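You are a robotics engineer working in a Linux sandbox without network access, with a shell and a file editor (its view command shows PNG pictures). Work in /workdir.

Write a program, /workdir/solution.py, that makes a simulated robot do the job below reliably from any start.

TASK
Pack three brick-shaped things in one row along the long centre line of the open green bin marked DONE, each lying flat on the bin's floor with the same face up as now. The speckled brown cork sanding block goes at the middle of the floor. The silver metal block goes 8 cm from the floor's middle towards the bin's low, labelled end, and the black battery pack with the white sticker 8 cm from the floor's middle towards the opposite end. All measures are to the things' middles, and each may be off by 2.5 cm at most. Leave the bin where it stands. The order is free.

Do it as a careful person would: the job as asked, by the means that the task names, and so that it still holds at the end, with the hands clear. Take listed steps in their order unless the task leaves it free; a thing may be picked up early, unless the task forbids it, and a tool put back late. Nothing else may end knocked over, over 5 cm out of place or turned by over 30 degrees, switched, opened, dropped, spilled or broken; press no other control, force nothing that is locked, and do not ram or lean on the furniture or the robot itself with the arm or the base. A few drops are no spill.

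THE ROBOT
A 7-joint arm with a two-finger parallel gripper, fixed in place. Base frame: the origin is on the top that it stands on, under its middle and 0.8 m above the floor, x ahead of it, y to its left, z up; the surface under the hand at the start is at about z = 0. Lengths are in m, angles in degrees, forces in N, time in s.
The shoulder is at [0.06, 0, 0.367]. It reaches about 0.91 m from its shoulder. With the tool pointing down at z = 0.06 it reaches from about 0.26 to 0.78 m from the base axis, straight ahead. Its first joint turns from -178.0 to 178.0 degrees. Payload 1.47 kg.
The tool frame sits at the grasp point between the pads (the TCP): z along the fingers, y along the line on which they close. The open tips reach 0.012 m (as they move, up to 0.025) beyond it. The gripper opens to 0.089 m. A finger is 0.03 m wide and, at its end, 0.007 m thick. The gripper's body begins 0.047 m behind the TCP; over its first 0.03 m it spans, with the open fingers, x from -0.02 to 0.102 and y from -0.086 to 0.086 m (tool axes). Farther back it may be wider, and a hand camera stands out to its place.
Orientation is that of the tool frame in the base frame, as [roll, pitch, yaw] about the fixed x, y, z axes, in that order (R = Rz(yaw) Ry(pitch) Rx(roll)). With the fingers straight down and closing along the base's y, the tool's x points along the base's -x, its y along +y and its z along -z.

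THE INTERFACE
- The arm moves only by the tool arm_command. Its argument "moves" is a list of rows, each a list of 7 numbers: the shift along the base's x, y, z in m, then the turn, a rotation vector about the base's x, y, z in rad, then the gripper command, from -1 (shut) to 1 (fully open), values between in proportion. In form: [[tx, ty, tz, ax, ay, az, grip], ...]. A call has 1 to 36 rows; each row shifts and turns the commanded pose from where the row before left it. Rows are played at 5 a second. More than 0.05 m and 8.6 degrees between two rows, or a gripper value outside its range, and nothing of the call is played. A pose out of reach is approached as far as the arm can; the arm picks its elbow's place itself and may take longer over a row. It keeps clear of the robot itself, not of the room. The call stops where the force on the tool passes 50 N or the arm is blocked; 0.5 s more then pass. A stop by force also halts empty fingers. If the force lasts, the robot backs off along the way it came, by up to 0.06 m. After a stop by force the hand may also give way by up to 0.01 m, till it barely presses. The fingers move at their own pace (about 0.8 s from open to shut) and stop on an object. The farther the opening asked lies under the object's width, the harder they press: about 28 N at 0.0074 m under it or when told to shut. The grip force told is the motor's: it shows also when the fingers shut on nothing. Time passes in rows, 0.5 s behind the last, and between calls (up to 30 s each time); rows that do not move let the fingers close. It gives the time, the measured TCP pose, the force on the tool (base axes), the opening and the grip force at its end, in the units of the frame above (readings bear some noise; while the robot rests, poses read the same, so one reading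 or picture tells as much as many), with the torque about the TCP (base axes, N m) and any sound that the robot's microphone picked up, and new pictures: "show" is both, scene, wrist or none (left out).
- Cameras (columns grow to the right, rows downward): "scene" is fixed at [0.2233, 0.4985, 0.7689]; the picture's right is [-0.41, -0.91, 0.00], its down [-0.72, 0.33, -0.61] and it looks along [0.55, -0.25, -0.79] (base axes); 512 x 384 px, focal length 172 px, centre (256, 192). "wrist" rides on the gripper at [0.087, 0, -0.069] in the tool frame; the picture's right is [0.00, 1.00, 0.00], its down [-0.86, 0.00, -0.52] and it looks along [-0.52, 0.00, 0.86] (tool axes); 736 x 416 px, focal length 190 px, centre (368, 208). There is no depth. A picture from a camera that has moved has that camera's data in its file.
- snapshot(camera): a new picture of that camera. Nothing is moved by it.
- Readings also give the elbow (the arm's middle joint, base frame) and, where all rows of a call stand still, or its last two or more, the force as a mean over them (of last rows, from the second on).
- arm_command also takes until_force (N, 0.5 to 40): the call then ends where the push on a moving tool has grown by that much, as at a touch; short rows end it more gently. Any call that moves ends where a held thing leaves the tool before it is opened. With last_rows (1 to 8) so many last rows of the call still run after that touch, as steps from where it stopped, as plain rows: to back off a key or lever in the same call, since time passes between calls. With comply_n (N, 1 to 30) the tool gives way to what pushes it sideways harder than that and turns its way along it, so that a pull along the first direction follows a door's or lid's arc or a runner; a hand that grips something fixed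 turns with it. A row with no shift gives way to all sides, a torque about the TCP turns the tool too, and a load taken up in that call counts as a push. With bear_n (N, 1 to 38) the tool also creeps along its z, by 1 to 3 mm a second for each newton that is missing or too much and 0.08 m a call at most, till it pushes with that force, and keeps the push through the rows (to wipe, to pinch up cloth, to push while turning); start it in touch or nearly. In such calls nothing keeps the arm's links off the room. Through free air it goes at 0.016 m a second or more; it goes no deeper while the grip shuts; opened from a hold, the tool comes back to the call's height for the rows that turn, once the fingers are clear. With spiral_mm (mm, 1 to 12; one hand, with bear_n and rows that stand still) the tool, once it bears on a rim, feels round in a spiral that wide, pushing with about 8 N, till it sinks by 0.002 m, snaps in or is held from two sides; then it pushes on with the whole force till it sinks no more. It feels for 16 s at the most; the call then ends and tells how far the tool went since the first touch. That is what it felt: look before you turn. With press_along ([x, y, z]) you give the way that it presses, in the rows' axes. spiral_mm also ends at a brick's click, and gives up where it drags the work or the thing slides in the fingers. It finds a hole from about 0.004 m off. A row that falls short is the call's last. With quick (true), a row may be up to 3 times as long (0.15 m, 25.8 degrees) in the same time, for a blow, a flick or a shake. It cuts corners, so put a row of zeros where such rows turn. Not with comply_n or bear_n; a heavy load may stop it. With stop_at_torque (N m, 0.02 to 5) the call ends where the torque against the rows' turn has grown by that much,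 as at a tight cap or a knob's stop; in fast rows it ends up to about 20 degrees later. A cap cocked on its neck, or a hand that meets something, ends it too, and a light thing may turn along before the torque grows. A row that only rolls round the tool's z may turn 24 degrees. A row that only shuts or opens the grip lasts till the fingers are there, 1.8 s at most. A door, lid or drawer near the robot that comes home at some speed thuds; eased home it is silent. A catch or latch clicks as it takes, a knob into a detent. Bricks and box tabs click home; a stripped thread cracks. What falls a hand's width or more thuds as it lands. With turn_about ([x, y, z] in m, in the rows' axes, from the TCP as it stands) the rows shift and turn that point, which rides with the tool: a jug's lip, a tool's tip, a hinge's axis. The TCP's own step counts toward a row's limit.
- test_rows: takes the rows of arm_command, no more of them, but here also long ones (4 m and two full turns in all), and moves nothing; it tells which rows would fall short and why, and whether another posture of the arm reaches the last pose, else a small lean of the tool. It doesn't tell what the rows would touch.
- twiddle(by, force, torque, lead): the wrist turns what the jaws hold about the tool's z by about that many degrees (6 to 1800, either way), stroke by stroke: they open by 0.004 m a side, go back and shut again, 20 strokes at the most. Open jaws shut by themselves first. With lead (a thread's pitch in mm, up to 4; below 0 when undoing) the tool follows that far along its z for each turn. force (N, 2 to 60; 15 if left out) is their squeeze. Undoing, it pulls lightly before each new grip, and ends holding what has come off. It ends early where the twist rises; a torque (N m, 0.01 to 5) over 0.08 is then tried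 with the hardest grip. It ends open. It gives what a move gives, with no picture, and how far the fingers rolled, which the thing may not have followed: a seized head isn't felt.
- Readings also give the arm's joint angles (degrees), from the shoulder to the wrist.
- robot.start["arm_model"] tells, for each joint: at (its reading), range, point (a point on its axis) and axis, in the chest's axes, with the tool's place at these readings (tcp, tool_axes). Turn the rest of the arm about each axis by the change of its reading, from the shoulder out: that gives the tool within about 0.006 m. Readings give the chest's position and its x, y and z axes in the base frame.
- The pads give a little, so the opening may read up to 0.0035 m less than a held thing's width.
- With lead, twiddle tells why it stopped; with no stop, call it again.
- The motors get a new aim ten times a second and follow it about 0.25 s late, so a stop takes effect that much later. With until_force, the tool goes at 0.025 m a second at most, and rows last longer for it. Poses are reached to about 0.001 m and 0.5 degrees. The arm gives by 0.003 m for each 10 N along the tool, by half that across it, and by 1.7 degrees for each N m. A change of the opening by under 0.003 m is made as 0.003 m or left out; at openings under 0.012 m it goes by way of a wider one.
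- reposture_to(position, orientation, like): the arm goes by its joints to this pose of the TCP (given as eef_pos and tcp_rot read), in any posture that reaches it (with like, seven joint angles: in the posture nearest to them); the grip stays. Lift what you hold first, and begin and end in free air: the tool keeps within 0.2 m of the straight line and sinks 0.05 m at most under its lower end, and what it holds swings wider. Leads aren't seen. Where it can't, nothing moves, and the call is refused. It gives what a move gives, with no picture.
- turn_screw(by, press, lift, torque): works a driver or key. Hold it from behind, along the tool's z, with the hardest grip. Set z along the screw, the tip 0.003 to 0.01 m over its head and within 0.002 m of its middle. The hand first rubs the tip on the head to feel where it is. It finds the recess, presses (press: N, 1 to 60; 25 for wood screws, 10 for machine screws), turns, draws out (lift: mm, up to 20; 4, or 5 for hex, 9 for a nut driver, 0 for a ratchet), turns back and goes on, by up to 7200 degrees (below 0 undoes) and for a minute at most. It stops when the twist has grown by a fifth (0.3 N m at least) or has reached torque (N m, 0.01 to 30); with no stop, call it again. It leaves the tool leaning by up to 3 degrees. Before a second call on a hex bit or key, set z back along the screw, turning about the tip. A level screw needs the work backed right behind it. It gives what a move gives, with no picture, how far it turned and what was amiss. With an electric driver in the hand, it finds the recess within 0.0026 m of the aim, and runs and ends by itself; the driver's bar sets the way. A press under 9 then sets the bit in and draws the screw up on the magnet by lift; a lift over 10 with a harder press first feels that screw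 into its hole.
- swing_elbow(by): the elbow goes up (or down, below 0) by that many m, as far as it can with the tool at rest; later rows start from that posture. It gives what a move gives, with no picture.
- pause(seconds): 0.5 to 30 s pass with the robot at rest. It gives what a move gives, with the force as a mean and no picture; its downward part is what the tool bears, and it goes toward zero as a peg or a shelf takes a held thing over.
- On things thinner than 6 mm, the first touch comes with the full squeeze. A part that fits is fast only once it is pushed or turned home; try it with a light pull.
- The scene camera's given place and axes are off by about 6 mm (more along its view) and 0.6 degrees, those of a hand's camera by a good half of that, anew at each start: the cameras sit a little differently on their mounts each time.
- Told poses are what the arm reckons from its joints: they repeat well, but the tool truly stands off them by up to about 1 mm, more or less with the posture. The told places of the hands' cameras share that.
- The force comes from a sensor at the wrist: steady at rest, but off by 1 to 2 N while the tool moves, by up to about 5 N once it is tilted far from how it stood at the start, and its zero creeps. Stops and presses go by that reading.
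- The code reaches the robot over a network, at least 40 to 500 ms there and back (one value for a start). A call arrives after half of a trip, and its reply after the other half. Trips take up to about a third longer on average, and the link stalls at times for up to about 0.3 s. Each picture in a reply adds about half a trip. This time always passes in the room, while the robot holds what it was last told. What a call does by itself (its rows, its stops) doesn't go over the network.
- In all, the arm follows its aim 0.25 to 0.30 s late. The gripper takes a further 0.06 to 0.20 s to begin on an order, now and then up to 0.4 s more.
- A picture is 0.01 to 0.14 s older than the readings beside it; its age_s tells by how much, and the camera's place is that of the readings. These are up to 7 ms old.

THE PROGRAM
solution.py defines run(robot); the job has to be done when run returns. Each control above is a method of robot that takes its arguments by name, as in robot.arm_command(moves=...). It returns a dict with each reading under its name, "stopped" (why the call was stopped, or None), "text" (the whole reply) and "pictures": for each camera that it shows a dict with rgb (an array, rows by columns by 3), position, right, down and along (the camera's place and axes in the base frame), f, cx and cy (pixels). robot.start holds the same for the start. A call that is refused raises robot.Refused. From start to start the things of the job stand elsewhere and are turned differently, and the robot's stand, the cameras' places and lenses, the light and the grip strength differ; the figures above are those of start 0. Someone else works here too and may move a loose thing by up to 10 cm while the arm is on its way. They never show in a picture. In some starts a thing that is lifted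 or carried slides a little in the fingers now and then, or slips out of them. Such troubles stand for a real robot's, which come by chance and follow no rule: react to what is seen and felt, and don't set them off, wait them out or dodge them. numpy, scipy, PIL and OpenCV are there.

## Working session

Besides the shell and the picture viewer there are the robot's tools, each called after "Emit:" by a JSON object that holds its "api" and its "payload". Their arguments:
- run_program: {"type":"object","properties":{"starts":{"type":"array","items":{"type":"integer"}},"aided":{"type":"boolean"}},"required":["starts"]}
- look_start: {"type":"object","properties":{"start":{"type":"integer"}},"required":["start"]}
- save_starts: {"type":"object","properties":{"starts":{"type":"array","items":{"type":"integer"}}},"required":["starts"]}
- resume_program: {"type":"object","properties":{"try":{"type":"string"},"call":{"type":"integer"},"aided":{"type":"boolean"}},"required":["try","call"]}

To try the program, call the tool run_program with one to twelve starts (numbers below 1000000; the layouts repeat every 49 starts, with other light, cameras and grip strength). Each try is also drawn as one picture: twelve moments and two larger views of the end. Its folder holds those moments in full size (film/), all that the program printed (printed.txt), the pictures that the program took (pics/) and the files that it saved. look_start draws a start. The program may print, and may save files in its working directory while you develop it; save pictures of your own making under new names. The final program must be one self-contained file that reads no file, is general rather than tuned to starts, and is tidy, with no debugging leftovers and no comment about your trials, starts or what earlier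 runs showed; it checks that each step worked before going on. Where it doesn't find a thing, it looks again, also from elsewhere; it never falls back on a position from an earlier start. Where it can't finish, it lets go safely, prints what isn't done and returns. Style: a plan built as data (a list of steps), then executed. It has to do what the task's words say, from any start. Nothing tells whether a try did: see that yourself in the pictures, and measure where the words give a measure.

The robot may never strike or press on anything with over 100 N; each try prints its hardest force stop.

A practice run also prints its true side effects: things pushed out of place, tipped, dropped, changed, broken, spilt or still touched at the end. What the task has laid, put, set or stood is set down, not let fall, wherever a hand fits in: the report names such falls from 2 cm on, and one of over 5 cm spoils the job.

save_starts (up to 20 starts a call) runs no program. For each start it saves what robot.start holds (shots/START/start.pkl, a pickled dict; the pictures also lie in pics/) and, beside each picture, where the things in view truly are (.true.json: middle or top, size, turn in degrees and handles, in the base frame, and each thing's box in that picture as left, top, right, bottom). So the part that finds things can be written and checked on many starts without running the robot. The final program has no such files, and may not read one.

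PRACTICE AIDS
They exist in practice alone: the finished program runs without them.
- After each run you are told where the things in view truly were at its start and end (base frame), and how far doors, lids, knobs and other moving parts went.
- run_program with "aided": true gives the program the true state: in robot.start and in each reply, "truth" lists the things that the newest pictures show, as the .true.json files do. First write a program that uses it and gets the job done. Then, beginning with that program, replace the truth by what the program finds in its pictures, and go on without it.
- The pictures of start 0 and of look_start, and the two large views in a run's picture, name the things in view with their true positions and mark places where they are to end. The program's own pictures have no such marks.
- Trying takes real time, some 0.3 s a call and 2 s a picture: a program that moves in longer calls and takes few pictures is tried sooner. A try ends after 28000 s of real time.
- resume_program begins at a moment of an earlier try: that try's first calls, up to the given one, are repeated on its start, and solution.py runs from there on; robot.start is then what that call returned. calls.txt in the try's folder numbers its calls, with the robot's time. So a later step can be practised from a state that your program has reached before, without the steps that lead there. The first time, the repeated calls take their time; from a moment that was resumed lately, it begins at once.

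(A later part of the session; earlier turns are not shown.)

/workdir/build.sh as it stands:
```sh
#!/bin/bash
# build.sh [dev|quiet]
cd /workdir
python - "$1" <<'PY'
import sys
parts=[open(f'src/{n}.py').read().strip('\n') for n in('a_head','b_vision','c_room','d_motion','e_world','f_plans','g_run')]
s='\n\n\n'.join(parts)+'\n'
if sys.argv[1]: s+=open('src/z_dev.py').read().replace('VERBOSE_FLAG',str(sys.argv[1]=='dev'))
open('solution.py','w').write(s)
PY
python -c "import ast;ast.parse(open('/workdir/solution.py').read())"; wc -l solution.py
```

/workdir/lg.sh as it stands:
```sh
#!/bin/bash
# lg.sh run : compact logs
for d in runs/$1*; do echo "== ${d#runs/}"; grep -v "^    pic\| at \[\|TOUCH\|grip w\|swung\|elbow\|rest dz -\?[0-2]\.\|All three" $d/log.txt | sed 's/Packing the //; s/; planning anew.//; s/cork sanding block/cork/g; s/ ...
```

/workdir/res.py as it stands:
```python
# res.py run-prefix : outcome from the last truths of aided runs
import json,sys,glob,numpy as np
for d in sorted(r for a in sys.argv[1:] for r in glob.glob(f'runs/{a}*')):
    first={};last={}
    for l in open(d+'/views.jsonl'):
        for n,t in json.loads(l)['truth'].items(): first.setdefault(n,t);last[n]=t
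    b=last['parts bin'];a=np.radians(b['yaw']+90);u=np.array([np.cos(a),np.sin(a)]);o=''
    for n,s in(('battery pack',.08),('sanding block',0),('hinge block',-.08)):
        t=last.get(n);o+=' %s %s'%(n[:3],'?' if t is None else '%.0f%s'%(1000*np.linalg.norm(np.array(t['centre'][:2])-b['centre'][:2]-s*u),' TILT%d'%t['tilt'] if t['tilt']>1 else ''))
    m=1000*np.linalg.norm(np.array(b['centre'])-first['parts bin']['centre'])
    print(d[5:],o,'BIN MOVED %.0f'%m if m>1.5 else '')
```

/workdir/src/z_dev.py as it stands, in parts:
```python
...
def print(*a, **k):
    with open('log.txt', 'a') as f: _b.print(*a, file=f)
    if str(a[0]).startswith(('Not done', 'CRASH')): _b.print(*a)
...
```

Emit:
{"api": "run_program", "payload": {"starts": [64,69,92,93,82], "aided": true}}

```text
start 64: the program ran to its end; ended at 449 s after 275 calls; force stops 0; side effects: none; picture: runs/035_start64/film.png
truly, at the start (base frame, m): sanding block middle [0.133, -0.8, 0.015], turned 0.0 degrees; riveted parts bin top [0.22, -0.401, 0.004], turned -174.0 degrees; hinge block middle [0.39, -0.78, 0.011], turned -90.0 degrees; battery pack middle [0.173, -0.082, 0.023], turned 10.0 degrees; parts bin middle [0.22, -0.401, 0.045], turned -174.0 degrees; air cell middle [-0.148, -0.42, 0.017]; air cell middle [-0.148, -0.62, 0.017]; air cell middle [-0.148, -0.221, 0.017]
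truly, at the end (base frame, m): sanding block middle [0.22, -0.396, 0.019], turned 6.0 degrees; riveted parts bin top [0.22, -0.401, 0.004], turned -174.0 degrees; hinge block middle [0.21, -0.318, 0.015], turned -174.0 degrees; battery pack middle [0.231, -0.486, 0.027], turned -84.0 degrees; parts bin middle [0.22, -0.401, 0.045], turned -174.0 degrees; upholstery bench first drawer middle [0.263, -0.52, -0.124], slid to 0.011 (shut 0.0, open 0.331); air cell middle [-0.148, -0.42, 0.017]
truly, parts that move: upholstery bench first drawer slides from 0 (shut) to 331 (open) mm: 11 at the start, 11 to 11 on the way, 11 at the end

start 69: the program ran to its end; ended at 263 s after 162 calls; force stops 0; side effects: none; picture: runs/035_start69/film.png
truly, at the start (base frame, m): sanding block middle [0.892, 0.123, 0.015], turned 90.0 degrees; riveted parts bin top [0.383, -0.017, 0.004], turned -159.0 degrees; hinge block middle [0.668, 0.204, 0.011], turned 0.0 degrees; battery pack middle [0.3, 0.239, 0.023], turned -100.0 degrees; parts bin middle [0.383, -0.017, 0.045], turned -159.0 degrees
truly, at the end (base frame, m): sanding block middle [0.383, -0.012, 0.019], turned 21.0 degrees; riveted parts bin top [0.383, -0.017, 0.004], turned -160.0 degrees; hinge block middle [0.354, 0.063, 0.015], turned 21.0 degrees; battery pack middle [0.414, -0.095, 0.027], turned -70.0 degrees; parts bin middle [0.383, -0.017, 0.045], turned -160.0 degrees; air cell middle [0.52, -0.248, 0.017]; air cell middle [0.321, -0.248, 0.017]; air cell middle [0.72, -0.248, 0.017]; upholstery bench first drawer middle [0.62, 0.163, -0.124], slid to 0.011 (shut 0.0, open 0.331)
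truly, parts that move: upholstery bench first drawer slides from 0 (shut) to 331 (open) mm: 11 at the start, 11 to 11 on the way, 11 at the end

start 92: the program ran to its end; ended at 336 s after 199 calls; force stops 0; side effects: none; picture: runs/035_start92/film.png
truly, at the start (base frame, m): sanding block middle [0.055, -0.176, 0.015], turned 0.0 degrees; hinge block middle [0.201, -0.152, 0.011], turned -90.0 degrees; battery pack middle [0.199, 0.477, 0.023], turned -94.0 degrees
truly, at the end (base frame, m): sanding block middle [0.038, 0.395, 0.019], turned 0.0 degrees; riveted parts bin top [0.037, 0.393, 0.004], turned -180.0 degrees; hinge block middle [0.036, 0.478, 0.015], turned 0.0 degrees; battery pack middle [0.037, 0.309, 0.027], turned -90.0 degrees; parts bin middle [0.037, 0.393, 0.045], turned -180.0 degrees; air cell middle [-0.198, 0.43, 0.017]; air cell middle [-0.198, 0.23, 0.017]; neck pad middle [-0.23, 0.65, 0.025]
truly, parts that move: upholstery bench first drawer slides from 0 (shut) to 331 (open) mm: 11 at the start, 11 to 11 on the way, 11 at the end

start 93: the program ran to its end; ended at 266 s after 154 calls; force stops 0; side effects: none; picture: runs/035_start93/film.png
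truly, at the start (base frame, m): sanding block middle [0.753, -0.444, 0.015], turned 45.0 degrees; riveted parts bin top [0.489, -0.188, 0.004], turned 121.0 degrees; hinge block middle [0.827, -0.286, 0.011], turned -45.0 degrees; battery pack middle [0.272, -0.037, 0.023], turned -127.0 degrees; air cell middle [0.263, -0.473, 0.017]; air cell middle [0.122, -0.331, 0.017]; parts bin middle [0.489, -0.188, 0.045], turned 121.0 degrees; air cell middle [0.405, -0.614, 0.017]
truly, at the end (base frame, m): sanding block middle [0.495, -0.187, 0.019], turned -59.0 degrees; riveted parts bin top [0.489, -0.188, 0.004], turned 121.0 degrees; hinge block middle [0.56, -0.144, 0.015], turned -58.0 degrees; battery pack middle [0.417, -0.231, 0.027], turned -148.0 degrees; parts bin middle [0.489, -0.188, 0.045], turned 121.0 degrees
truly, parts that move: upholstery bench first drawer slides from 0 (shut) to 331 (open) mm: 11 at the start, 11 to 11 on the way, 11 at the end

start 82: the program ran to its end; ended at 596 s after 406 calls; force stops 0; side effects: none; picture: runs/035_start82/film.png
truly, at the start (base frame, m): sanding block middle [-0.057, 0.197, 0.015], turned -90.0 degrees; riveted parts bin top [0.398, 0.088, 0.004], turned -126.0 degrees; battery pack middle [0.284, -0.154, 0.023], turned -154.0 degrees; parts bin middle [0.398, 0.088, 0.045], turned -126.0 degrees; air cell middle [0.43, 0.398, 0.017]
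truly, at the end (base frame, m): sanding block middle [0.399, 0.089, 0.019], turned 54.0 degrees; riveted parts bin top [0.398, 0.088, 0.004], turned -126.0 degrees; hinge block middle [0.332, 0.137, 0.015], turned -125.0 degrees; battery pack middle [0.465, 0.039, 0.027], turned 144.0 degrees; parts bin middle [0.398, 0.088, 0.045], turned -126.0 degrees; air cell middle [0.43, 0.398, 0.017]; polishing cloth middle [0.833, -0.038, 0.001], its own corners [[0.726, -0.11, 0.001], [0.899, -0.145, 0.001], [0.936, 0.029, 0.001], [0.762, 0.064, 0.001]], 100% lying open; polishing cloth middle [0.832, 0.202, 0.001], its own corners [[0.746, 0.107, 0.001], [0.923, 0.115, 0.002], [0.916, 0.293, 0.001], [0.739, 0.285, 0.001]], 100% lying open
truly, parts that move: upholstery bench first drawer slides from 0 (shut) to 331 (open) mm: 11 at the start, 11 to 11 on the way, 11 at the end
```

```bash
cd /workdir; python res.py 035; ./lg.sh 035 | grep -v "err 0\|PLAN.* pick\|deliver\|rest dz\|left the tool"
```

```text
035_start64  bat 6 san 5 hin 4 
035_start69  bat 5 san 5 hin 5 
035_start82  bat 3 san 1 hin 2 
035_start92  bat 4 san 2 hin 5 
035_start93  bat 4 san 6 hin 4 
== 035_start64
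battery: the battery slipped out of the fingers
 WALLGAP 0.243 t54 [ 30. -5. -34. -1. -21. 3. 17.]
 WALLGAP 0.243 t56 [ 30. -5. -34. -1. -21. 3. 17.]
 tumbled fit bat d3 s0.97 face 0 tilt 0 e [ 2. -0. -1.] true tilt 0
battery: the battery isn't where it was
 tumbled fit bat d3 s0.95 face 0 tilt 0 e [ 1. -0. -1.] true tilt 0
battery: the battery slipped out of the fingers
 tumbled fit bat d3 s0.95 face 0 tilt 0 e [ 1. -0. -1.] true tilt 0
t182 PLAN cork s 18.6 push [-90.47 0.78 0.03 24.89 2.38 5.12] move [ 0.04 -0.007] -42
 tumbled fit cor d3 s0.96 face 0 tilt 0 e [-0. -0. 0.] true tilt 0
t214 PLAN cork s 6.9 drag [-83.3 0.8 0.03 34.66 25.9 49.42] move [-0.075 0.13 ] 0
 WALLGAP 0.242 t236 [-36. 13. 43. 3. -61. -24. 27.]
 WALLGAP 0.242 t238 [-36. 13. 43. 4. -61. -24. 27.]
 WALLGAP 0.216 t240 [-42. 15. 47. 4. -58. -24. 28.]
 tumbled fit cor d3 s0.95 face 0 tilt 0 e [-1. -1. 0.] true tilt 0
t293 PLAN silver 6.2 drag [-66.37 0.82 0.03 47.47 -18.03 -15.85] move [-0.045 0.078] -30
 tumbled fit sil d3 s0.91 face 0 tilt 0 e [ 0. -0. 0.] true tilt 0
silver: the silver slipped out of the fingers
 tumbled fit sil d3 s0.84 face 0 tilt 0 e [ 0. -0. 0.] true tilt 0
silver: the silver slipped out of the fingers
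 tumbled fit sil d3 s0.92 face 0 tilt 0 e [-0. -0. 0.] true tilt 0
== 035_start69
t73 PLAN cork s 19.8 push [ 3.13 0.81 0.03 37.88 3.29 4.22] move [0.009 0.044] -50
 tumbled fit cor d3 s0.96 face 0 tilt 0 e [-1. 1. 0.] true tilt 0
t104 PLAN cork s 19.6 push [ 7.75 0.8 0.03 37.91 2.77 -86.46] move [0.004 0.014] -25
 tumbled fit cor d3 s0.95 face 0 tilt 0 e [0. 1. 0.] true tilt 0
t146 PLAN cork s 9.0 drag [10.87 0.83 0.03 48.56 20.26 29.25] move [-0.13 0.075] -30
 tumbled fit cor d3 s0.96 face 0 tilt 0 e [-0. 1. 0.] true tilt 0
== 035_start82
t71 PLAN cork s 7.5 drag [115.36 0.27 0.03 -5.63 11.49 -25.39] move [0. 0.09] 0
 tumbled fit cor d3 s0.96 face 0 tilt 0 e [0. 1. 0.] true tilt 0
cork: the cork slipped out of the fingers
 tumbled fit cor d4 s0.96 face 2 tilt 90 e [ 2. -0. 0.] true tilt 90
 tumbled fit cor d6 s0.95 face 4 tilt 90 e [1. 0. 0.] true tilt 90
 tumbled fit cor d3 s0.95 face 1 tilt 180
 tumbled fit cor d6 s0.95 face 4 tilt 90 e [ 1. -0. 0.] true tilt 90
 tumbled fit cor d3 s0.96 face 0 tilt 0 e [0. 0. 0.] true tilt 0
 test_rows: would fall short: row 8, 9 (row 8: joint 1, 7 at its end (1 is at the shoulder); short by 0.017 m and 7.0 degrees; ano
Going for a look: there is no way to that pose.
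 test_rows: would fall short: row 2, 3, 5 (row 2: joint 1 at its end (1 is at the shoulder); short by 0.004 m and 1.0 degrees; ano
Going for a look: there is no way to that pose.
 test_rows: would fall short: row 2, 3, 4, 5, 6 (row 2: joint 1 at its end (1 is at the shoulder); short by 0.021 m and 5.0 degree
Going for a look: there is no way to that pose.
Going for a look: there is no way to that pose.
 test_rows: would fall short: row 1, 2, 3, 4, 5, 6, 7, 8, 9 (row 1: the arm would meet the robot's body; short by 0.015 m and 5.0 
Going for a look: there is no way to that pose.
== 035_start92
t15 PLAN batter 3.9 drag [ 73.83 0.5 0.04 -0. 0. -77.45] move [0.04 0. ] 0
 tumbled fit bat d3 s0.95 face 0 tilt 0 e [-0. -0. -1.] true tilt 0
t117 PLAN cork s 9.2 push [-65.63 0.18 0.03 -22.74 10.67 -23.82] move [-0.101 -0.025] 28
 tumbled fit cor d3 s0.95 face 0 tilt 0 e [-0. 0. 0.] true tilt 0
t170 PLAN cork s 6.4 drag [-127.81 0.25 0.03 -12.78 0.06 -38.55] move [-0. -0.04] 0
 tumbled fit cor d3 s0.96 face 0 tilt 0 e [-0. 0. 0.] true tilt 0
 WALLGAP 0.250 t278 [ 13. -1. -14. -0. -12. 1. 10.]
== 035_start93
t66 PLAN cork s 18.9 push [-37.88 0.78 0.03 24.91 2.21 4.75] move [0.029 0.017] -50
 tumbled fit cor d3 s0.96 face 0 tilt 0 e [-1. 1. 0.] true tilt 0
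t100 PLAN cork s 8.8 drag [-33.22 0.81 0.03 35.36 24.87 47.79] move [-0.13 0.075] 30
 WALLGAP 0.232 t124 [-36. 15. 50. 2. -56. -14. 25.]
 tumbled fit cor d3 s0.96 face 0 tilt 0 e [ 1. -0. 0.] true tilt 0
t186 PLAN silver 5.4 drag [-20.1 0.81 0.03 37.26 -15.75 -19.64] move [-0.078 0.045] 0
 tumbled fit sil d3 s0.95 face 0 tilt 0 e [-0. 2. 0.] true tilt 0
```

```bash
cd /workdir; ./build.sh ""; awk 'length>120' solution.py; cp solution.py final_v2.py; python -m pyflakes solution.py 2>&1 | head; grep -n "open(\|truth\|DEV\|print(" solution.py
```

```text
1745 solution.py
python3.13: No module named pyflakes
1491:                print(f"Going for a look: {setback}.")
1710:                print(f"Packing the {thing.name}: {setback}; planning anew.")
1712:                print(f"Packing the {thing.name}: {missing}.")
1727:        print("Not done: " + ", ".join(f"the {name} isn't in its place" for name in undone) + "." if undone
```

Emit:
{"api": "run_program", "payload": {"starts": [163,164,165,166,167,168,169,170,171,172,173,174]}}

```text
start 163: the program ran to its end; ended at 323 s after 228 calls; force stops 0; side effects: none; picture: runs/036_start163/film.png
truly, at the start (base frame, m): sanding block middle [0.161, -0.173, 0.015], turned 0.0 degrees; riveted parts bin top [0.109, 0.334, 0.004], turned -19.0 degrees; hinge block middle [0.283, -0.237, 0.011], turned -90.0 degrees; battery pack middle [0.348, 0.465, 0.023], turned -130.0 degrees; parts bin middle [0.109, 0.334, 0.045], turned -19.0 degrees
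truly, at the end (base frame, m): sanding block middle [0.107, 0.33, 0.019], turned -19.0 degrees; riveted parts bin top [0.109, 0.334, 0.004], turned -19.0 degrees; hinge block middle [0.083, 0.257, 0.015], turned -19.0 degrees; battery pack middle [0.139, 0.416, 0.027], turned -109.0 degrees; parts bin middle [0.109, 0.334, 0.045], turned -19.0 degrees; air cell middle [-0.198, 0.23, 0.017]; air cell middle [-0.198, 0.43, 0.017]
truly, parts that move: upholstery bench first drawer slides from 0 (shut) to 331 (open) mm: 11 at the start, 11 to 11 on the way, 11 at the end; upholstery bench second drawer slides from 0 (shut) to 331 (open) mm: 0 at the start, 0 to 0 on the way, 0 at the end
Packing the cork sanding block: stopped in row 2: the force on the tool changed by as much as was asked; planning anew.
Packing the cork sanding block: the cork sanding block slipped out of the fingers; planning anew.
Packing the cork sanding block: the cork sanding block slipped out of the fingers; planning anew.
All three things lie in their places in the bin.

start 164: the program ran to its end; ended at 226 s after 122 calls; force stops 0; side effects: none; picture: runs/036_start164/film.png
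truly, at the start (base frame, m): sanding block middle [0.605, -0.439, 0.015], turned 45.0 degrees; riveted parts bin top [0.321, -0.192, 0.004], turned 53.0 degrees; hinge block middle [0.753, -0.297, 0.011], turned -45.0 degrees; battery pack middle [0.277, 0.04, 0.023], turned 160.0 degrees; parts bin middle [0.321, -0.192, 0.045], turned 53.0 degrees; air cell middle [0.228, -0.437, 0.017]; air cell middle [0.087, -0.296, 0.017]
truly, at the end (base frame, m): sanding block middle [0.322, -0.192, 0.019], turned -128.0 degrees; riveted parts bin top [0.321, -0.192, 0.004], turned 53.0 degrees; hinge block middle [0.385, -0.239, 0.015], turned -127.0 degrees; battery pack middle [0.253, -0.14, 0.027], turned 143.0 degrees; parts bin middle [0.321, -0.192, 0.045], turned 53.0 degrees; air cell middle [0.087, -0.296, 0.017]; air cell middle [0.228, -0.437, 0.017]
truly, parts that move: upholstery bench first drawer slides from 0 (shut) to 331 (open) mm: 11 at the start, 11 to 11 on the way, 11 at the end
Packing the cork sanding block: stopped in row 2: the force on the tool changed by as much as was asked; planning anew.
All three things lie in their places in the bin.

start 165: the program ran to its end; ended at 175 s after 112 calls; force stops 0; side effects: none; picture: runs/036_start165/film.png
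truly, at the start (base frame, m): sanding block middle [0.08, -0.23, 0.015], turned 0.0 degrees; riveted parts bin top [0.242, 0.355, 0.004], turned 44.0 degrees; hinge block middle [0.304, -0.277, 0.011], turned -90.0 degrees; battery pack middle [0.279, 0.575, 0.023], turned -31.0 degrees; parts bin middle [0.242, 0.355, 0.045], turned 44.0 degrees
truly, at the end (base frame, m): sanding block middle [0.245, 0.351, 0.019], turned 45.0 degrees; riveted parts bin top [0.242, 0.355, 0.004], turned 44.0 degrees; hinge block middle [0.302, 0.294, 0.015], turned -135.0 degrees; battery pack middle [0.182, 0.416, 0.027], turned -46.0 degrees; parts bin middle [0.242, 0.355, 0.045], turned 44.0 degrees
truly, parts that move: upholstery bench first drawer slides from 0 (shut) to 331 (open) mm: 11 at the start, 11 to 11 on the way, 11 at the end
All three things lie in their places in the bin.

start 166: the program ran to its end; ended at 216 s after 142 calls; force stops 0; side effects: none; picture: runs/036_start166/film.png
truly, at the start (base frame, m): sanding block middle [0.464, -0.455, 0.015], turned 45.0 degrees; riveted parts bin top [0.255, -0.199, 0.004], turned 78.0 degrees; hinge block middle [0.564, -0.397, 0.011], turned -45.0 degrees; battery pack middle [0.22, 0.203, 0.023], turned 118.0 degrees; parts bin middle [0.255, -0.199, 0.045], turned 78.0 degrees; air cell middle [-0.02, -0.261, 0.017]; polishing cloth middle [0.004, 0.333, 0.001], its own corners [[0.13, 0.307, 0.001], [0.032, 0.455, 0.001], [-0.117, 0.358, 0.001], [-0.019, 0.21, 0.001]], 100% lying open; polishing cloth middle [-0.166, 0.162, 0.001], its own corners [[-0.038, 0.168, 0.001], [-0.168, 0.288, 0.002], [-0.289, 0.158, 0.001], [-0.158, 0.038, 0.001]], 100% lying open;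 neck pad middle [-0.198, -0.127, 0.025]
truly, at the end (base frame, m): sanding block middle [0.258, -0.202, 0.019], turned 78.0 degrees; riveted parts bin top [0.255, -0.199, 0.004], turned 78.0 degrees; hinge block middle [0.339, -0.215, 0.015], turned 78.0 degrees; battery pack middle [0.171, -0.183, 0.027], turned 167.0 degrees; parts bin middle [0.255, -0.199, 0.045], turned 78.0 degrees; air cell middle [0.122, -0.402, 0.017]; air cell middle [-0.02, -0.261, 0.017]; air cell middle [0.263, -0.543, 0.017]
Packing the cork sanding block: the fingers didn't get hold of the cork sanding block; planning anew.
All three things lie in their places in the bin.

start 167: the program ran to its end; ended at 279 s after 153 calls; force stops 0; side effects: none; picture: runs/036_start167/film.png
truly, at the start (base frame, m): sanding block middle [0.892, 0.123, 0.015], turned 90.0 degrees; riveted parts bin top [0.383, -0.017, 0.004], turned -159.0 degrees; hinge block middle [0.668, 0.204, 0.011], turned 0.0 degrees; battery pack middle [0.3, 0.239, 0.023], turned -100.0 degrees; parts bin middle [0.383, -0.017, 0.045], turned -159.0 degrees
truly, at the end (base frame, m): sanding block middle [0.382, -0.011, 0.019], turned 20.0 degrees; riveted parts bin top [0.383, -0.017, 0.004], turned -160.0 degrees; hinge block middle [0.354, 0.062, 0.015], turned 20.0 degrees; battery pack middle [0.413, -0.097, 0.027], turned -69.0 degrees; parts bin middle [0.383, -0.017, 0.045], turned -160.0 degrees; air cell middle [0.321, -0.248, 0.017]; air cell middle [0.52, -0.248, 0.017]
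truly, parts that move: upholstery bench first drawer slides from 0 (shut) to 331 (open) mm: 11 at the start, 11 to 11 on the way, 11 at the end
All three things lie in their places in the bin.

start 168: the program ran to its end; ended at 237 s after 138 calls; force stops 0; side effects: none; picture: runs/036_start168/film.png
truly, at the start (base frame, m): sanding block middle [0.263, -0.034, 0.015], turned -90.0 degrees; riveted parts bin top [0.472, -0.217, 0.004], turned -27.0 degrees; hinge block middle [0.007, -0.194, 0.011], turned 180.0 degrees; battery pack middle [0.694, -0.142, 0.023], turned -7.0 degrees; parts bin middle [0.472, -0.217, 0.045], turned -27.0 degrees; air cell middle [0.43, 0.198, 0.017]
truly, at the end (base frame, m): sanding block middle [0.472, -0.219, 0.019], turned 153.0 degrees; riveted parts bin top [0.472, -0.217, 0.004], turned -27.0 degrees; hinge block middle [0.431, -0.293, 0.015], turned 153.0 degrees; battery pack middle [0.514, -0.14, 0.027], turned 63.0 degrees; parts bin middle [0.472, -0.217, 0.045], turned -27.0 degrees; air cell middle [0.43, 0.198, 0.017]; upholstery bench first drawer middle [0.33, -0.213, -0.124], slid to 0.011 (shut 0.0, open 0.331)
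truly, parts that move: upholstery bench first drawer slides from 0 (shut) to 331 (open) mm: 11 at the start, 11 to 11 on the way, 11 at the end
Packing the cork sanding block: the cork sanding block slipped out of the fingers; planning anew.
Going for a look: there is no way to that pose.
All three things lie in their places in the bin.

start 169: the program ran to its end; ended at 267 s after 148 calls; force stops 0; side effects: none; picture: runs/036_start169/film.png
truly, at the start (base frame, m): sanding block middle [0.554, 0.124, 0.015], turned 90.0 degrees; riveted parts bin top [0.294, 0.076, 0.004], turned 20.0 degrees; hinge block middle [0.799, 0.305, 0.011], turned 0.0 degrees; battery pack middle [0.073, 0.288, 0.023], turned -173.0 degrees; parts bin middle [0.294, 0.076, 0.045], turned 20.0 degrees
truly, at the end (base frame, m): sanding block middle [0.296, 0.076, 0.019], turned 20.0 degrees; riveted parts bin top [0.294, 0.076, 0.004], turned 20.0 degrees; hinge block middle [0.323, -0.004, 0.015], turned 20.0 degrees; battery pack middle [0.265, 0.156, 0.027], turned -71.0 degrees; parts bin middle [0.294, 0.076, 0.045], turned 20.0 degrees; air cell middle [0.171, -0.198, 0.017]; air cell middle [0.37, -0.198, 0.017]; upholstery bench first drawer middle [0.47, 0.213, -0.124], slid to 0.011 (shut 0.0, open 0.331)
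truly, parts that move: upholstery bench first drawer slides from 0 (shut) to 331 (open) mm: 11 at the start, 11 to 11 on the way, 11 at the end
All three things lie in their places in the bin.

start 170: the program ran to its end; ended at 265 s after 158 calls; force stops 0; side effects: none; picture: runs/036_start170/film.png
truly, at the start (base frame, m): sanding block middle [0.098, -0.732, 0.015], turned 0.0 degrees; riveted parts bin top [0.215, -0.378, 0.004], turned 56.0 degrees; hinge block middle [0.311, -0.643, 0.011], turned -90.0 degrees; battery pack middle [0.325, 0.084, 0.023], turned 81.0 degrees; parts bin middle [0.215, -0.378, 0.045], turned 56.0 degrees; air cell middle [-0.198, -0.37, 0.017]; upholstery bench first drawer middle [0.213, -0.47, -0.124], slid to 0.011 (shut 0.0, open 0.331)
truly, at the end (base frame, m): sanding block middle [0.219, -0.381, 0.019], turned 56.0 degrees; riveted parts bin top [0.215, -0.378, 0.004], turned 56.0 degrees; hinge block middle [0.285, -0.426, 0.015], turned -124.0 degrees; battery pack middle [0.144, -0.329, 0.027], turned 146.0 degrees; parts bin middle [0.215, -0.378, 0.045], turned 56.0 degrees; upholstery bench first drawer middle [0.213, -0.47, -0.124], slid to 0.011 (shut 0.0, open 0.331)
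truly, parts that move: upholstery bench first drawer slides from 0 (shut) to 331 (open) mm: 11 at the start, 11 to 11 on the way, 11 at the end; upholstery bench second drawer slides from 0 (shut) to 331 (open) mm: 0 at the start, 0 to 0 on the way, 0 at the end
Packing the cork sanding block: the cork sanding block slipped out of the fingers; planning anew.
Packing the cork sanding block: the cork sanding block slipped out of the fingers; planning anew.
All three things lie in their places in the bin.

start 171: the program ran to its end; ended at 404 s after 295 calls; force stops 0; side effects: none; picture: runs/036_start171/film.png
truly, at the start (base frame, m): sanding block middle [0.444, -0.373, 0.015], turned 45.0 degrees; riveted parts bin top [0.405, -0.143, 0.004], turned -50.0 degrees; hinge block middle [0.585, -0.191, 0.011], turned -45.0 degrees; battery pack middle [0.301, 0.117, 0.023], turned 172.0 degrees; parts bin middle [0.405, -0.143, 0.045], turned -50.0 degrees; air cell middle [0.263, -0.543, 0.017]; air cell middle [0.122, -0.402, 0.017]; upholstery bench first drawer middle [0.483, -0.182, -0.124], slid to 0.011 (shut 0.0, open 0.331)
truly, at the end (base frame, m): sanding block middle [0.401, -0.146, 0.019], turned -50.0 degrees; riveted parts bin top [0.405, -0.143, 0.004], turned -50.0 degrees; hinge block middle [0.339, -0.197, 0.015], turned -49.0 degrees; battery pack middle [0.47, -0.087, 0.027], turned -139.0 degrees; parts bin middle [0.405, -0.143, 0.045], turned -50.0 degrees; upholstery bench first drawer middle [0.483, -0.182, -0.124], slid to 0.011 (shut 0.0, open 0.331)
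truly, parts that move: upholstery bench first drawer slides from 0 (shut) to 331 (open) mm: 11 at the start, 11 to 11 on the way, 11 at the end
Packing the battery pack: the battery pack isn't where it was; planning anew.
Packing the battery pack: the battery pack slipped out of the fingers; planning anew.
Packing the battery pack: the battery pack slipped out of the fingers; planning anew.
Packing the cork sanding block: the cork sanding block slipped out of the fingers; planning anew.
All three things lie in their places in the bin.

start 172: the program ran to its end; ended at 172 s after 115 calls; force stops 0; side effects: none; picture: runs/036_start172/film.png
truly, at the start (base frame, m): sanding block middle [0.017, 0.303, 0.015], turned -45.0 degrees; riveted parts bin top [0.236, 0.424, 0.004], turned -176.0 degrees; hinge block middle [0.303, 0.202, 0.011], turned -135.0 degrees; battery pack middle [0.573, 0.366, 0.023], turned -30.0 degrees; parts bin middle [0.236, 0.424, 0.045], turned -176.0 degrees
truly, at the end (base frame, m): sanding block middle [0.234, 0.427, 0.019], turned 4.0 degrees; riveted parts bin top [0.236, 0.424, 0.004], turned -176.0 degrees; hinge block middle [0.233, 0.512, 0.015], turned 4.0 degrees; battery pack middle [0.245, 0.342, 0.027], turned 94.0 degrees; parts bin middle [0.236, 0.424, 0.045], turned -176.0 degrees; air cell middle [0.022, 0.585, 0.017]; air cell middle [0.163, 0.727, 0.017]; air cell middle [-0.119, 0.444, 0.017]
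truly, parts that move: upholstery bench first drawer slides from 0 (shut) to 331 (open) mm: 11 at the start, 11 to 11 on the way, 11 at the end
Packing the battery pack: the battery pack isn't where it was; planning anew.
All three things lie in their places in the bin.

start 173: the program ran to its end; ended at 134 s after 95 calls; force stops 0; side effects: none; picture: runs/036_start173/film.png
truly, at the start (base frame, m): sanding block middle [0.281, 0.067, 0.015], turned -45.0 degrees; riveted parts bin top [0.48, 0.124, 0.004], turned -148.0 degrees; hinge block middle [0.382, -0.122, 0.011], turned -135.0 degrees; battery pack middle [0.635, 0.357, 0.023], turned 120.0 degrees; air cell middle [0.163, 0.444, 0.017]; parts bin middle [0.48, 0.124, 0.045], turned -148.0 degrees; air cell middle [0.305, 0.585, 0.017]
truly, at the end (base frame, m): sanding block middle [0.478, 0.129, 0.019], turned -148.0 degrees; riveted parts bin top [0.48, 0.124, 0.004], turned -148.0 degrees; hinge block middle [0.435, 0.195, 0.015], turned -148.0 degrees; battery pack middle [0.524, 0.053, 0.027], turned 122.0 degrees; parts bin middle [0.48, 0.124, 0.045], turned -148.0 degrees; upholstery bench first drawer middle [0.384, 0.083, -0.124], slid to 0.011 (shut 0.0, open 0.331)
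truly, parts that move: upholstery bench first drawer slides from 0 (shut) to 331 (open) mm: 11 at the start, 11 to 11 on the way, 11 at the end
All three things lie in their places in the bin.

start 174: the program ran to its end; ended at 204 s after 134 calls; force stops 0; side effects: none; picture: runs/036_start174/film.png
truly, at the start (base frame, m): sanding block middle [0.237, 0.037, 0.015], turned -90.0 degrees; riveted parts bin top [0.437, -0.236, 0.004], turned -78.0 degrees; hinge block middle [0.079, -0.176, 0.011], turned 180.0 degrees; battery pack middle [0.698, -0.134, 0.023], turned -133.0 degrees; parts bin middle [0.437, -0.236, 0.045], turned -78.0 degrees
truly, at the end (base frame, m): sanding block middle [0.432, -0.236, 0.019], turned -78.0 degrees; riveted parts bin top [0.437, -0.236, 0.004], turned -78.0 degrees; hinge block middle [0.355, -0.251, 0.015], turned -78.0 degrees; battery pack middle [0.521, -0.22, 0.027], turned -168.0 degrees; parts bin middle [0.437, -0.236, 0.045], turned -78.0 degrees; upholstery bench first drawer middle [0.33, -0.213, -0.124], slid to 0.011 (shut 0.0, open 0.331)
truly, parts that move: upholstery bench first drawer slides from 0 (shut) to 331 (open) mm: 11 at the start, 11 to 11 on the way, 11 at the end
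Packing the cork sanding block: the cork sanding block slipped out of the fingers; planning anew.
All three things lie in their places in the bin.
```

```bash
cd /workdir; ls runs/036_start163; cat > chk.py <<'E'
# chk.py : lines "start binx biny yaw corkx corky silx sily batx baty"
import sys,numpy as np
for l in sys.stdin:
    s,bx,by,yaw,*p=map(float,l.split());p=np.reshape(p,(3,2));a=np.radians(yaw+90);u=np.array([np.cos(a),np.sin(a)])
    print(int(s),[round(1000*np.linalg.norm(q-[bx,by]-k*u)) for q,k in zip(p,(0,-.08,.08))])
E
python chk.py <<'E'
163 .109 .334 -19 .107 .33 .083 .257 .139 .416
164 .321 -.192 53 .322 -.192 .385 -.239 .253 -.14
165 .242 .355 44 .245 .351 .302 .294 .182 .416
166 .255 -.199 78 .258 -.202 .339 -.215 .171 -.183
167 .383 -.017 -160 .382 -.011 .354 .062 .413 -.097
168 .472 -.217 -27 .472 -.219 .431 -.293 .514 -.14
169 .294 .076 20 .296 .076 .323 -.004 .265 .156
170 .215 -.378 56 .219 -.381 .285 -.426 .144 -.329
171 .405 -.143 -50 .401 -.146 .339 -.197 .47 -.087
172 .236 .424 -176 .234 .427 .233 .512 .245 .342
173 .48 .124 -148 .478 .129 .435 .195 .524 .053
174 .437 -.236 -78 .432 -.236 .355 -.251 .521 -.22
E
cat > last.py <<'E'
import sys,glob,cv2,numpy as np
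T=[]
for d in sorted(glob.glob(f'runs/{sys.argv[1]}*')):
    f=max(glob.glob(d+'/pics/*_wrist.png'),key=lambda f:int(f.split('/')[-1].split('_')[0]))
    im=cv2.imread(f)[20:300,218:518].copy();cv2.putText(im,d.split('start')[1],(4,18),0,.6,(255,255,255),2);T.append(im)
T+=[T[0]*0]*(-len(T)%4)
cv2.imwrite('v/a.png',np.vstack([np.hstack(T[i:i+4]) for i in range(0,len(T),4)]))
E
python last.py 036
```

```text
calls.txt
film
film.png
pics
printed.txt
solution.py
163 [4, 1, 7]
164 [1, 1, 6]
165 [5, 6, 6]
166 [4, 6, 6]
167 [6, 4, 5]
168 [2, 7, 8]
169 [2, 5, 5]
170 [5, 5, 6]
171 [5, 5, 6]
172 [4, 9, 4]
173 [5, 4, 4]
174 [5, 4, 6]
```

View /workdir/v/a.png

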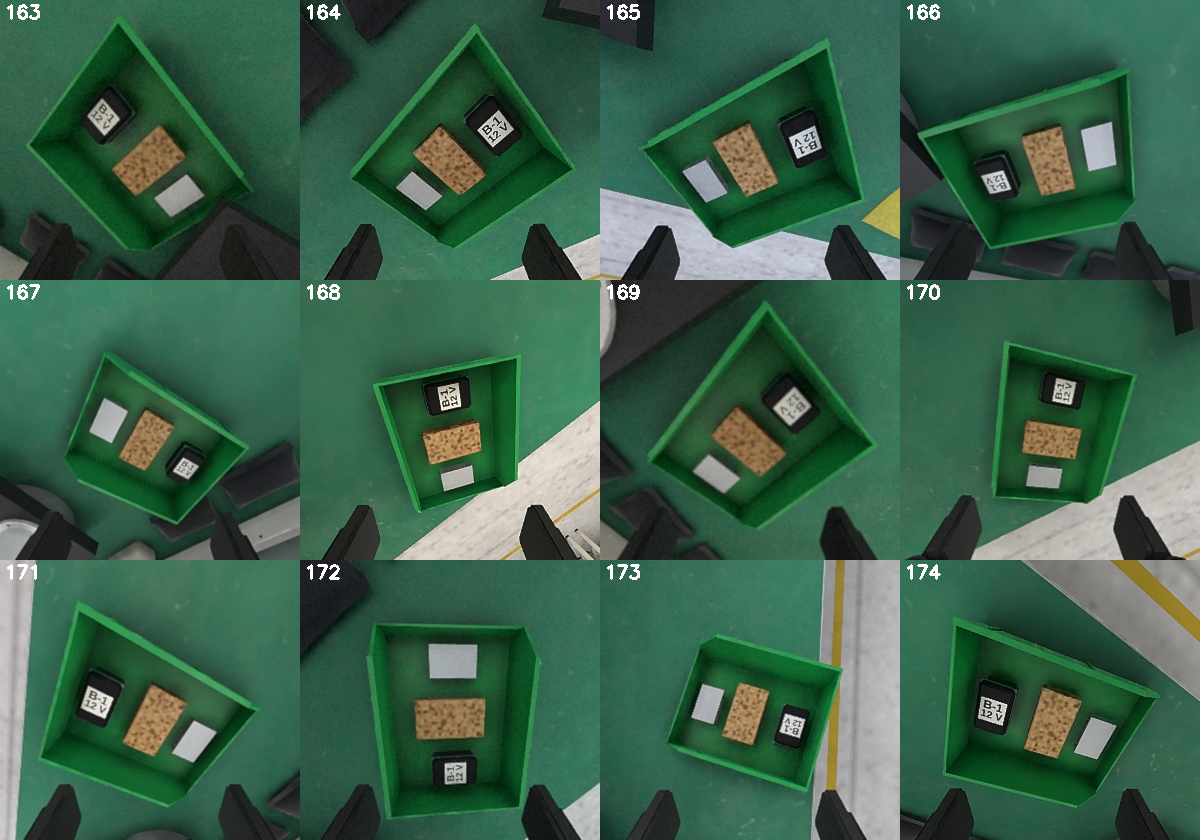

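Emit:
{"api": "run_program", "payload": {"starts": [175,176,177,178,179,180,181,182,183,184,185,186]}}

```text
start 175: the program ran to its end; ended at 164 s after 104 calls; force stops 0; side effects: none; picture: runs/037_start175/film.png
truly, at the start (base frame, m): sanding block middle [0.729, 0.365, 0.015], turned 135.0 degrees; riveted parts bin top [0.371, 0.144, 0.004], turned -34.0 degrees; hinge block middle [0.583, 0.522, 0.011], turned 45.0 degrees; battery pack middle [0.221, 0.361, 0.023], turned 20.0 degrees; parts bin middle [0.371, 0.144, 0.045], turned -34.0 degrees; air cell middle [0.614, 0.051, 0.017]; air cell middle [0.473, -0.09, 0.017]; upholstery bench first drawer middle [0.394, 0.412, -0.124], slid to 0.011 (shut 0.0, open 0.331)
truly, at the end (base frame, m): sanding block middle [0.37, 0.138, 0.019], turned -34.0 degrees; riveted parts bin top [0.371, 0.144, 0.004], turned -34.0 degrees; hinge block middle [0.317, 0.082, 0.015], turned 145.0 degrees; battery pack middle [0.42, 0.213, 0.027], turned 56.0 degrees; parts bin middle [0.371, 0.144, 0.045], turned -34.0 degrees; air cell middle [0.614, 0.051, 0.017]; air cell middle [0.473, -0.09, 0.017]
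truly, parts that move: upholstery bench first drawer slides from 0 (shut) to 331 (open) mm: 11 at the start, 11 to 11 on the way, 11 at the end
Packing the battery pack: the battery pack isn't where it was; planning anew.
All three things lie in their places in the bin.

start 176: the program ran to its end; ended at 181 s after 126 calls; force stops 0; side effects: none; picture: runs/037_start176/film.png
truly, at the start (base frame, m): sanding block middle [0.131, -0.576, 0.015], turned 0.0 degrees; riveted parts bin top [0.279, -0.322, 0.004], turned 83.0 degrees; hinge block middle [0.255, -0.634, 0.011], turned -90.0 degrees; battery pack middle [0.263, 0.05, 0.023], turned 177.0 degrees; air cell middle [-0.198, -0.37, 0.017]; air cell middle [-0.198, -0.57, 0.017]; parts bin middle [0.279, -0.322, 0.045], turned 83.0 degrees; air cell middle [-0.198, -0.17, 0.017]
truly, at the end (base frame, m): sanding block middle [0.282, -0.323, 0.019], turned -97.0 degrees; riveted parts bin top [0.279, -0.322, 0.004], turned 83.0 degrees; hinge block middle [0.357, -0.332, 0.015], turned -97.0 degrees; battery pack middle [0.194, -0.31, 0.027], turned 173.0 degrees; parts bin middle [0.279, -0.322, 0.045], turned 83.0 degrees; upholstery bench first drawer middle [0.213, -0.47, -0.124], slid to 0.011 (shut 0.0, open 0.331)
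truly, parts that move: upholstery bench first drawer slides from 0 (shut) to 331 (open) mm: 11 at the start, 11 to 11 on the way, 11 at the end; upholstery bench second drawer slides from 0 (shut) to 331 (open) mm: 0 at the start, 0 to 0 on the way, 0 at the end
Packing the battery pack: the battery pack slipped out of the fingers; planning anew.
All three things lie in their places in the bin.

start 177: the program ran to its end; ended at 155 s after 109 calls; force stops 0; side effects: none; picture: runs/037_start177/film.png
truly, at the start (base frame, m): sanding block middle [0.756, 0.006, 0.015], turned 90.0 degrees; riveted parts bin top [0.285, 0.243, 0.004], turned -17.0 degrees; hinge block middle [0.659, 0.185, 0.011], turned 0.0 degrees; battery pack middle [0.057, 0.33, 0.023], turned 134.0 degrees; parts bin middle [0.285, 0.243, 0.045], turned -17.0 degrees
truly, at the end (base frame, m): sanding block middle [0.284, 0.237, 0.019], turned -18.0 degrees; riveted parts bin top [0.285, 0.243, 0.004], turned -17.0 degrees; hinge block middle [0.259, 0.161, 0.015], turned 163.0 degrees; battery pack middle [0.309, 0.32, 0.027], turned 73.0 degrees; parts bin middle [0.285, 0.243, 0.045], turned -17.0 degrees; upholstery bench first drawer middle [0.47, 0.213, -0.124], slid to 0.011 (shut 0.0, open 0.331)
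truly, parts that move: upholstery bench first drawer slides from 0 (shut) to 331 (open) mm: 11 at the start, 11 to 11 on the way, 11 at the end
All three things lie in their places in the bin.

start 178: the program ran to its end; ended at 191 s after 133 calls; force stops 0; side effects: none; picture: runs/037_start178/film.png
truly, at the start (base frame, m): sanding block middle [0.817, 0.192, 0.015], turned 90.0 degrees; riveted parts bin top [0.317, 0.064, 0.004], turned 65.0 degrees; hinge block middle [0.724, 0.215, 0.011], turned 0.0 degrees; battery pack middle [0.43, 0.367, 0.023], turned -72.0 degrees
truly, at the end (base frame, m): sanding block middle [0.323, 0.06, 0.019], turned 65.0 degrees; riveted parts bin top [0.317, 0.064, 0.004], turned 65.0 degrees; hinge block middle [0.396, 0.03, 0.015], turned -116.0 degrees; battery pack middle [0.242, 0.098, 0.027], turned -24.0 degrees; parts bin middle [0.317, 0.064, 0.045], turned 65.0 degrees; air cell middle [0.321, -0.148, 0.017]; air cell middle [0.52, -0.148, 0.017]; neck pad middle [0.1, -0.18, 0.025]
truly, parts that move: upholstery bench first drawer slides from 0 (shut) to 331 (open) mm: 11 at the start, 11 to 11 on the way, 11 at the end
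All three things lie in their places in the bin.

start 179: the program ran to its end; ended at 164 s after 95 calls; force stops 0; side effects: none; picture: runs/037_start179/film.png
truly, at the start (base frame, m): sanding block middle [0.096, -0.704, 0.015], turned 0.0 degrees; riveted parts bin top [0.034, -0.333, 0.004], turned -180.0 degrees; hinge block middle [0.298, -0.506, 0.011], turned -90.0 degrees; battery pack middle [0.317, 0.034, 0.023], turned 162.0 degrees; parts bin middle [0.034, -0.333, 0.045], turned -180.0 degrees
truly, at the end (base frame, m): sanding block middle [0.035, -0.328, 0.019], turned 0.0 degrees; riveted parts bin top [0.034, -0.333, 0.004], turned -180.0 degrees; hinge block middle [0.034, -0.25, 0.015], turned -179.0 degrees; battery pack middle [0.034, -0.419, 0.027], turned 90.0 degrees; parts bin middle [0.034, -0.333, 0.045], turned -180.0 degrees; air cell middle [-0.198, -0.37, 0.017]; air cell middle [-0.198, -0.171, 0.017]; air cell middle [-0.198, -0.57, 0.017]
truly, parts that move: upholstery bench second drawer slides from 0 (shut) to 331 (open) mm: 0 at the start, 0 to 0 on the way, 0 at the end; upholstery bench first drawer slides from 0 (shut) to 331 (open) mm: 11 at the start, 11 to 11 on the way, 11 at the end
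All three things lie in their places in the bin.

start 180: the program ran to its end; ended at 521 s after 328 calls; force stops 0; side effects: none; picture: runs/037_start180/film.png
truly, at the start (base frame, m): sanding block middle [-0.057, 0.197, 0.015], turned -90.0 degrees; riveted parts bin top [0.398, 0.088, 0.004], turned -126.0 degrees; battery pack middle [0.284, -0.154, 0.023], turned -154.0 degrees
truly, at the end (base frame, m): sanding block middle [0.398, 0.089, 0.019], turned -126.0 degrees; riveted parts bin top [0.398, 0.088, 0.004], turned -126.0 degrees; hinge block middle [0.327, 0.138, 0.015], turned -126.0 degrees; battery pack middle [0.468, 0.039, 0.027], turned 144.0 degrees; parts bin middle [0.398, 0.088, 0.045], turned -126.0 degrees
truly, parts that move: upholstery bench first drawer slides from 0 (shut) to 331 (open) mm: 11 at the start, 11 to 11 on the way, 11 at the end
Packing the battery pack: the battery pack didn't come to rest where it should; planning anew.
Packing the battery pack: the battery pack slipped out of the fingers; planning anew.
Packing the cork sanding block: the cork sanding block slipped out of the fingers; planning anew.
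Packing the silver block: the silver block slipped out of the fingers; planning anew.
Packing the silver block: the silver block didn't come to rest where it should; planning anew.
All three things lie in their places in the bin.

start 181: the program ran to its end; ended at 280 s after 193 calls; force stops 0; side effects: none; picture: runs/037_start181/film.png
truly, at the start (base frame, m): sanding block middle [0.268, -0.09, 0.015], turned -135.0 degrees; riveted parts bin top [0.39, -0.289, 0.004], turned 150.0 degrees; hinge block middle [0.107, -0.259, 0.011], turned 135.0 degrees; battery pack middle [0.595, -0.631, 0.023], turned 14.0 degrees; parts bin middle [0.39, -0.289, 0.045], turned 150.0 degrees; air cell middle [0.585, -0.022, 0.017]; air cell middle [0.444, 0.119, 0.017]
truly, at the end (base frame, m): sanding block middle [0.392, -0.284, 0.019], turned -30.0 degrees; riveted parts bin top [0.39, -0.289, 0.004], turned 150.0 degrees; hinge block middle [0.433, -0.216, 0.015], turned 150.0 degrees; battery pack middle [0.347, -0.362, 0.027], turned 60.0 degrees; parts bin middle [0.39, -0.289, 0.045], turned 150.0 degrees
truly, parts that move: upholstery bench first drawer slides from 0 (shut) to 331 (open) mm: 11 at the start, 11 to 11 on the way, 11 at the end; upholstery bench second drawer slides from 0 (shut) to 331 (open) mm: 0 at the start, 0 to 0 on the way, 0 at the end
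Packing the silver block: stopped in row 2: the force on the tool changed by as much as was asked; planning anew.
Packing the silver block: the silver block slipped out of the fingers; planning anew.
Packing the silver block: the silver block slipped out of the fingers; planning anew.
All three things lie in their places in the bin.

start 182: the program ran to its end; ended at 196 s after 123 calls; force stops 0; side effects: none; picture: runs/037_start182/film.png
truly, at the start (base frame, m): sanding block middle [0.619, 0.13, 0.015], turned 90.0 degrees; riveted parts bin top [0.317, 0.197, 0.004], turned 157.0 degrees; hinge block middle [0.648, 0.362, 0.011], turned 0.0 degrees; battery pack middle [-0.005, 0.247, 0.023], turned -151.0 degrees; parts bin middle [0.317, 0.197, 0.045], turned 157.0 degrees; air cell middle [0.57, -0.198, 0.017]; air cell middle [0.37, -0.198, 0.017]
truly, at the end (base frame, m): sanding block middle [0.317, 0.202, 0.019], turned 157.0 degrees; riveted parts bin top [0.317, 0.197, 0.004], turned 157.0 degrees; hinge block middle [0.351, 0.275, 0.015], turned -23.0 degrees; battery pack middle [0.284, 0.119, 0.027], turned -113.0 degrees; parts bin middle [0.317, 0.197, 0.045], turned 157.0 degrees; upholstery bench first drawer middle [0.47, 0.213, -0.124], slid to 0.011 (shut 0.0, open 0.331)
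truly, parts that move: upholstery bench first drawer slides from 0 (shut) to 331 (open) mm: 11 at the start, 11 to 11 on the way, 11 at the end; upholstery bench second drawer slides from 0 (shut) to 331 (open) mm: 0 at the start, 0 to 0 on the way, 0 at the end
All three things lie in their places in the bin.

start 183: the program ran to its end; ended at 324 s after 176 calls; force stops 0; side effects: none; picture: runs/037_start183/film.png
truly, at the start (base frame, m): sanding block middle [0.062, -0.205, 0.015], turned -135.0 degrees; riveted parts bin top [0.309, -0.387, 0.004], turned 11.0 degrees; hinge block middle [0.049, -0.328, 0.011], turned 135.0 degrees; battery pack middle [0.481, -0.704, 0.023], turned -53.0 degrees
truly, at the end (base frame, m): sanding block middle [0.31, -0.392, 0.019], turned -169.0 degrees; riveted parts bin top [0.309, -0.387, 0.004], turned 11.0 degrees; hinge block middle [0.325, -0.471, 0.015], turned 11.0 degrees; battery pack middle [0.291, -0.299, 0.027], turned 101.0 degrees; parts bin middle [0.309, -0.387, 0.045], turned 11.0 degrees; air cell middle [0.444, -0.163, 0.017]; air cell middle [0.585, -0.305, 0.017]; air cell middle [0.303, -0.022, 0.017]
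truly, parts that move: upholstery bench first drawer slides from 0 (shut) to 331 (open) mm: 11 at the start, 11 to 11 on the way, 11 at the end
Packing the cork sanding block: the cork sanding block slipped out of the fingers; planning anew.
Packing the silver block: the silver block slipped out of the fingers; planning anew.
Packing the silver block: the silver block slipped out of the fingers; planning anew.
All three things lie in their places in the bin.

start 184: the program ran to its end; ended at 162 s after 102 calls; force stops 0; side effects: none; picture: runs/037_start184/film.png
truly, at the start (base frame, m): sanding block middle [0.545, -0.018, 0.015], turned 90.0 degrees; riveted parts bin top [0.34, 0.205, 0.004], turned -26.0 degrees; hinge block middle [0.662, 0.234, 0.011], turned 0.0 degrees; battery pack middle [0.014, 0.306, 0.023], turned 79.0 degrees; parts bin middle [0.34, 0.205, 0.045], turned -26.0 degrees
truly, at the end (base frame, m): sanding block middle [0.34, 0.201, 0.019], turned -26.0 degrees; riveted parts bin top [0.34, 0.205, 0.004], turned -26.0 degrees; hinge block middle [0.303, 0.127, 0.015], turned 155.0 degrees; battery pack middle [0.377, 0.283, 0.027], turned 64.0 degrees; parts bin middle [0.34, 0.205, 0.045], turned -26.0 degrees; upholstery bench first drawer middle [0.47, 0.213, -0.124], slid to 0.011 (shut 0.0, open 0.331)
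truly, parts that move: upholstery bench first drawer slides from 0 (shut) to 331 (open) mm: 11 at the start, 11 to 11 on the way, 11 at the end; upholstery bench second drawer slides from 0 (shut) to 331 (open) mm: 0 at the start, 0 to 0 on the way, 0 at the end
All three things lie in their places in the bin.

start 185: the program ran to its end; ended at 227 s after 153 calls; force stops 0; side effects: none; picture: runs/037_start185/film.png
truly, at the start (base frame, m): sanding block middle [0.089, -0.629, 0.015], turned 0.0 degrees; riveted parts bin top [0.187, -0.392, 0.004], turned -5.0 degrees; hinge block middle [0.147, -0.816, 0.011], turned -90.0 degrees; battery pack middle [0.214, -0.105, 0.023], turned -115.0 degrees; parts bin middle [0.187, -0.392, 0.045], turned -5.0 degrees; air cell middle [-0.198, -0.57, 0.017]; air cell middle [-0.198, -0.37, 0.017]
truly, at the end (base frame, m): sanding block middle [0.185, -0.4, 0.019], turned -4.0 degrees; riveted parts bin top [0.187, -0.392, 0.004], turned -5.0 degrees; hinge block middle [0.183, -0.475, 0.015], turned 175.0 degrees; battery pack middle [0.193, -0.307, 0.027], turned 85.0 degrees; parts bin middle [0.187, -0.392, 0.045], turned -5.0 degrees; air cell middle [-0.198, -0.37, 0.017]
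Packing the battery pack: the battery pack isn't where it was; planning anew.
Packing the battery pack: the battery pack slipped out of the fingers; planning anew.
All three things lie in their places in the bin.

start 186: the program ran to its end; ended at 169 s after 115 calls; force stops 0; side effects: none; picture: runs/037_start186/film.png
truly, at the start (base frame, m): sanding block middle [0.076, -0.729, 0.015], turned 0.0 degrees; riveted parts bin top [0.068, -0.314, 0.004], turned -71.0 degrees; hinge block middle [0.348, -0.662, 0.011], turned -90.0 degrees; battery pack middle [0.216, 0.086, 0.023], turned 73.0 degrees; parts bin middle [0.068, -0.314, 0.045], turned -71.0 degrees
truly, at the end (base frame, m): sanding block middle [0.07, -0.315, 0.019], turned 109.0 degrees; riveted parts bin top [0.068, -0.314, 0.004], turned -71.0 degrees; hinge block middle [-0.013, -0.342, 0.015], turned 109.0 degrees; battery pack middle [0.149, -0.286, 0.027], turned 19.0 degrees; parts bin middle [0.068, -0.314, 0.045], turned -71.0 degrees; air cell middle [-0.198, -0.37, 0.017]; air cell middle [-0.198, -0.17, 0.017]; air cell middle [-0.198, -0.57, 0.017]
truly, parts that move: upholstery bench first drawer slides from 0 (shut) to 331 (open) mm: 11 at the start, 11 to 11 on the way, 11 at the end
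All three things lie in their places in the bin.
```

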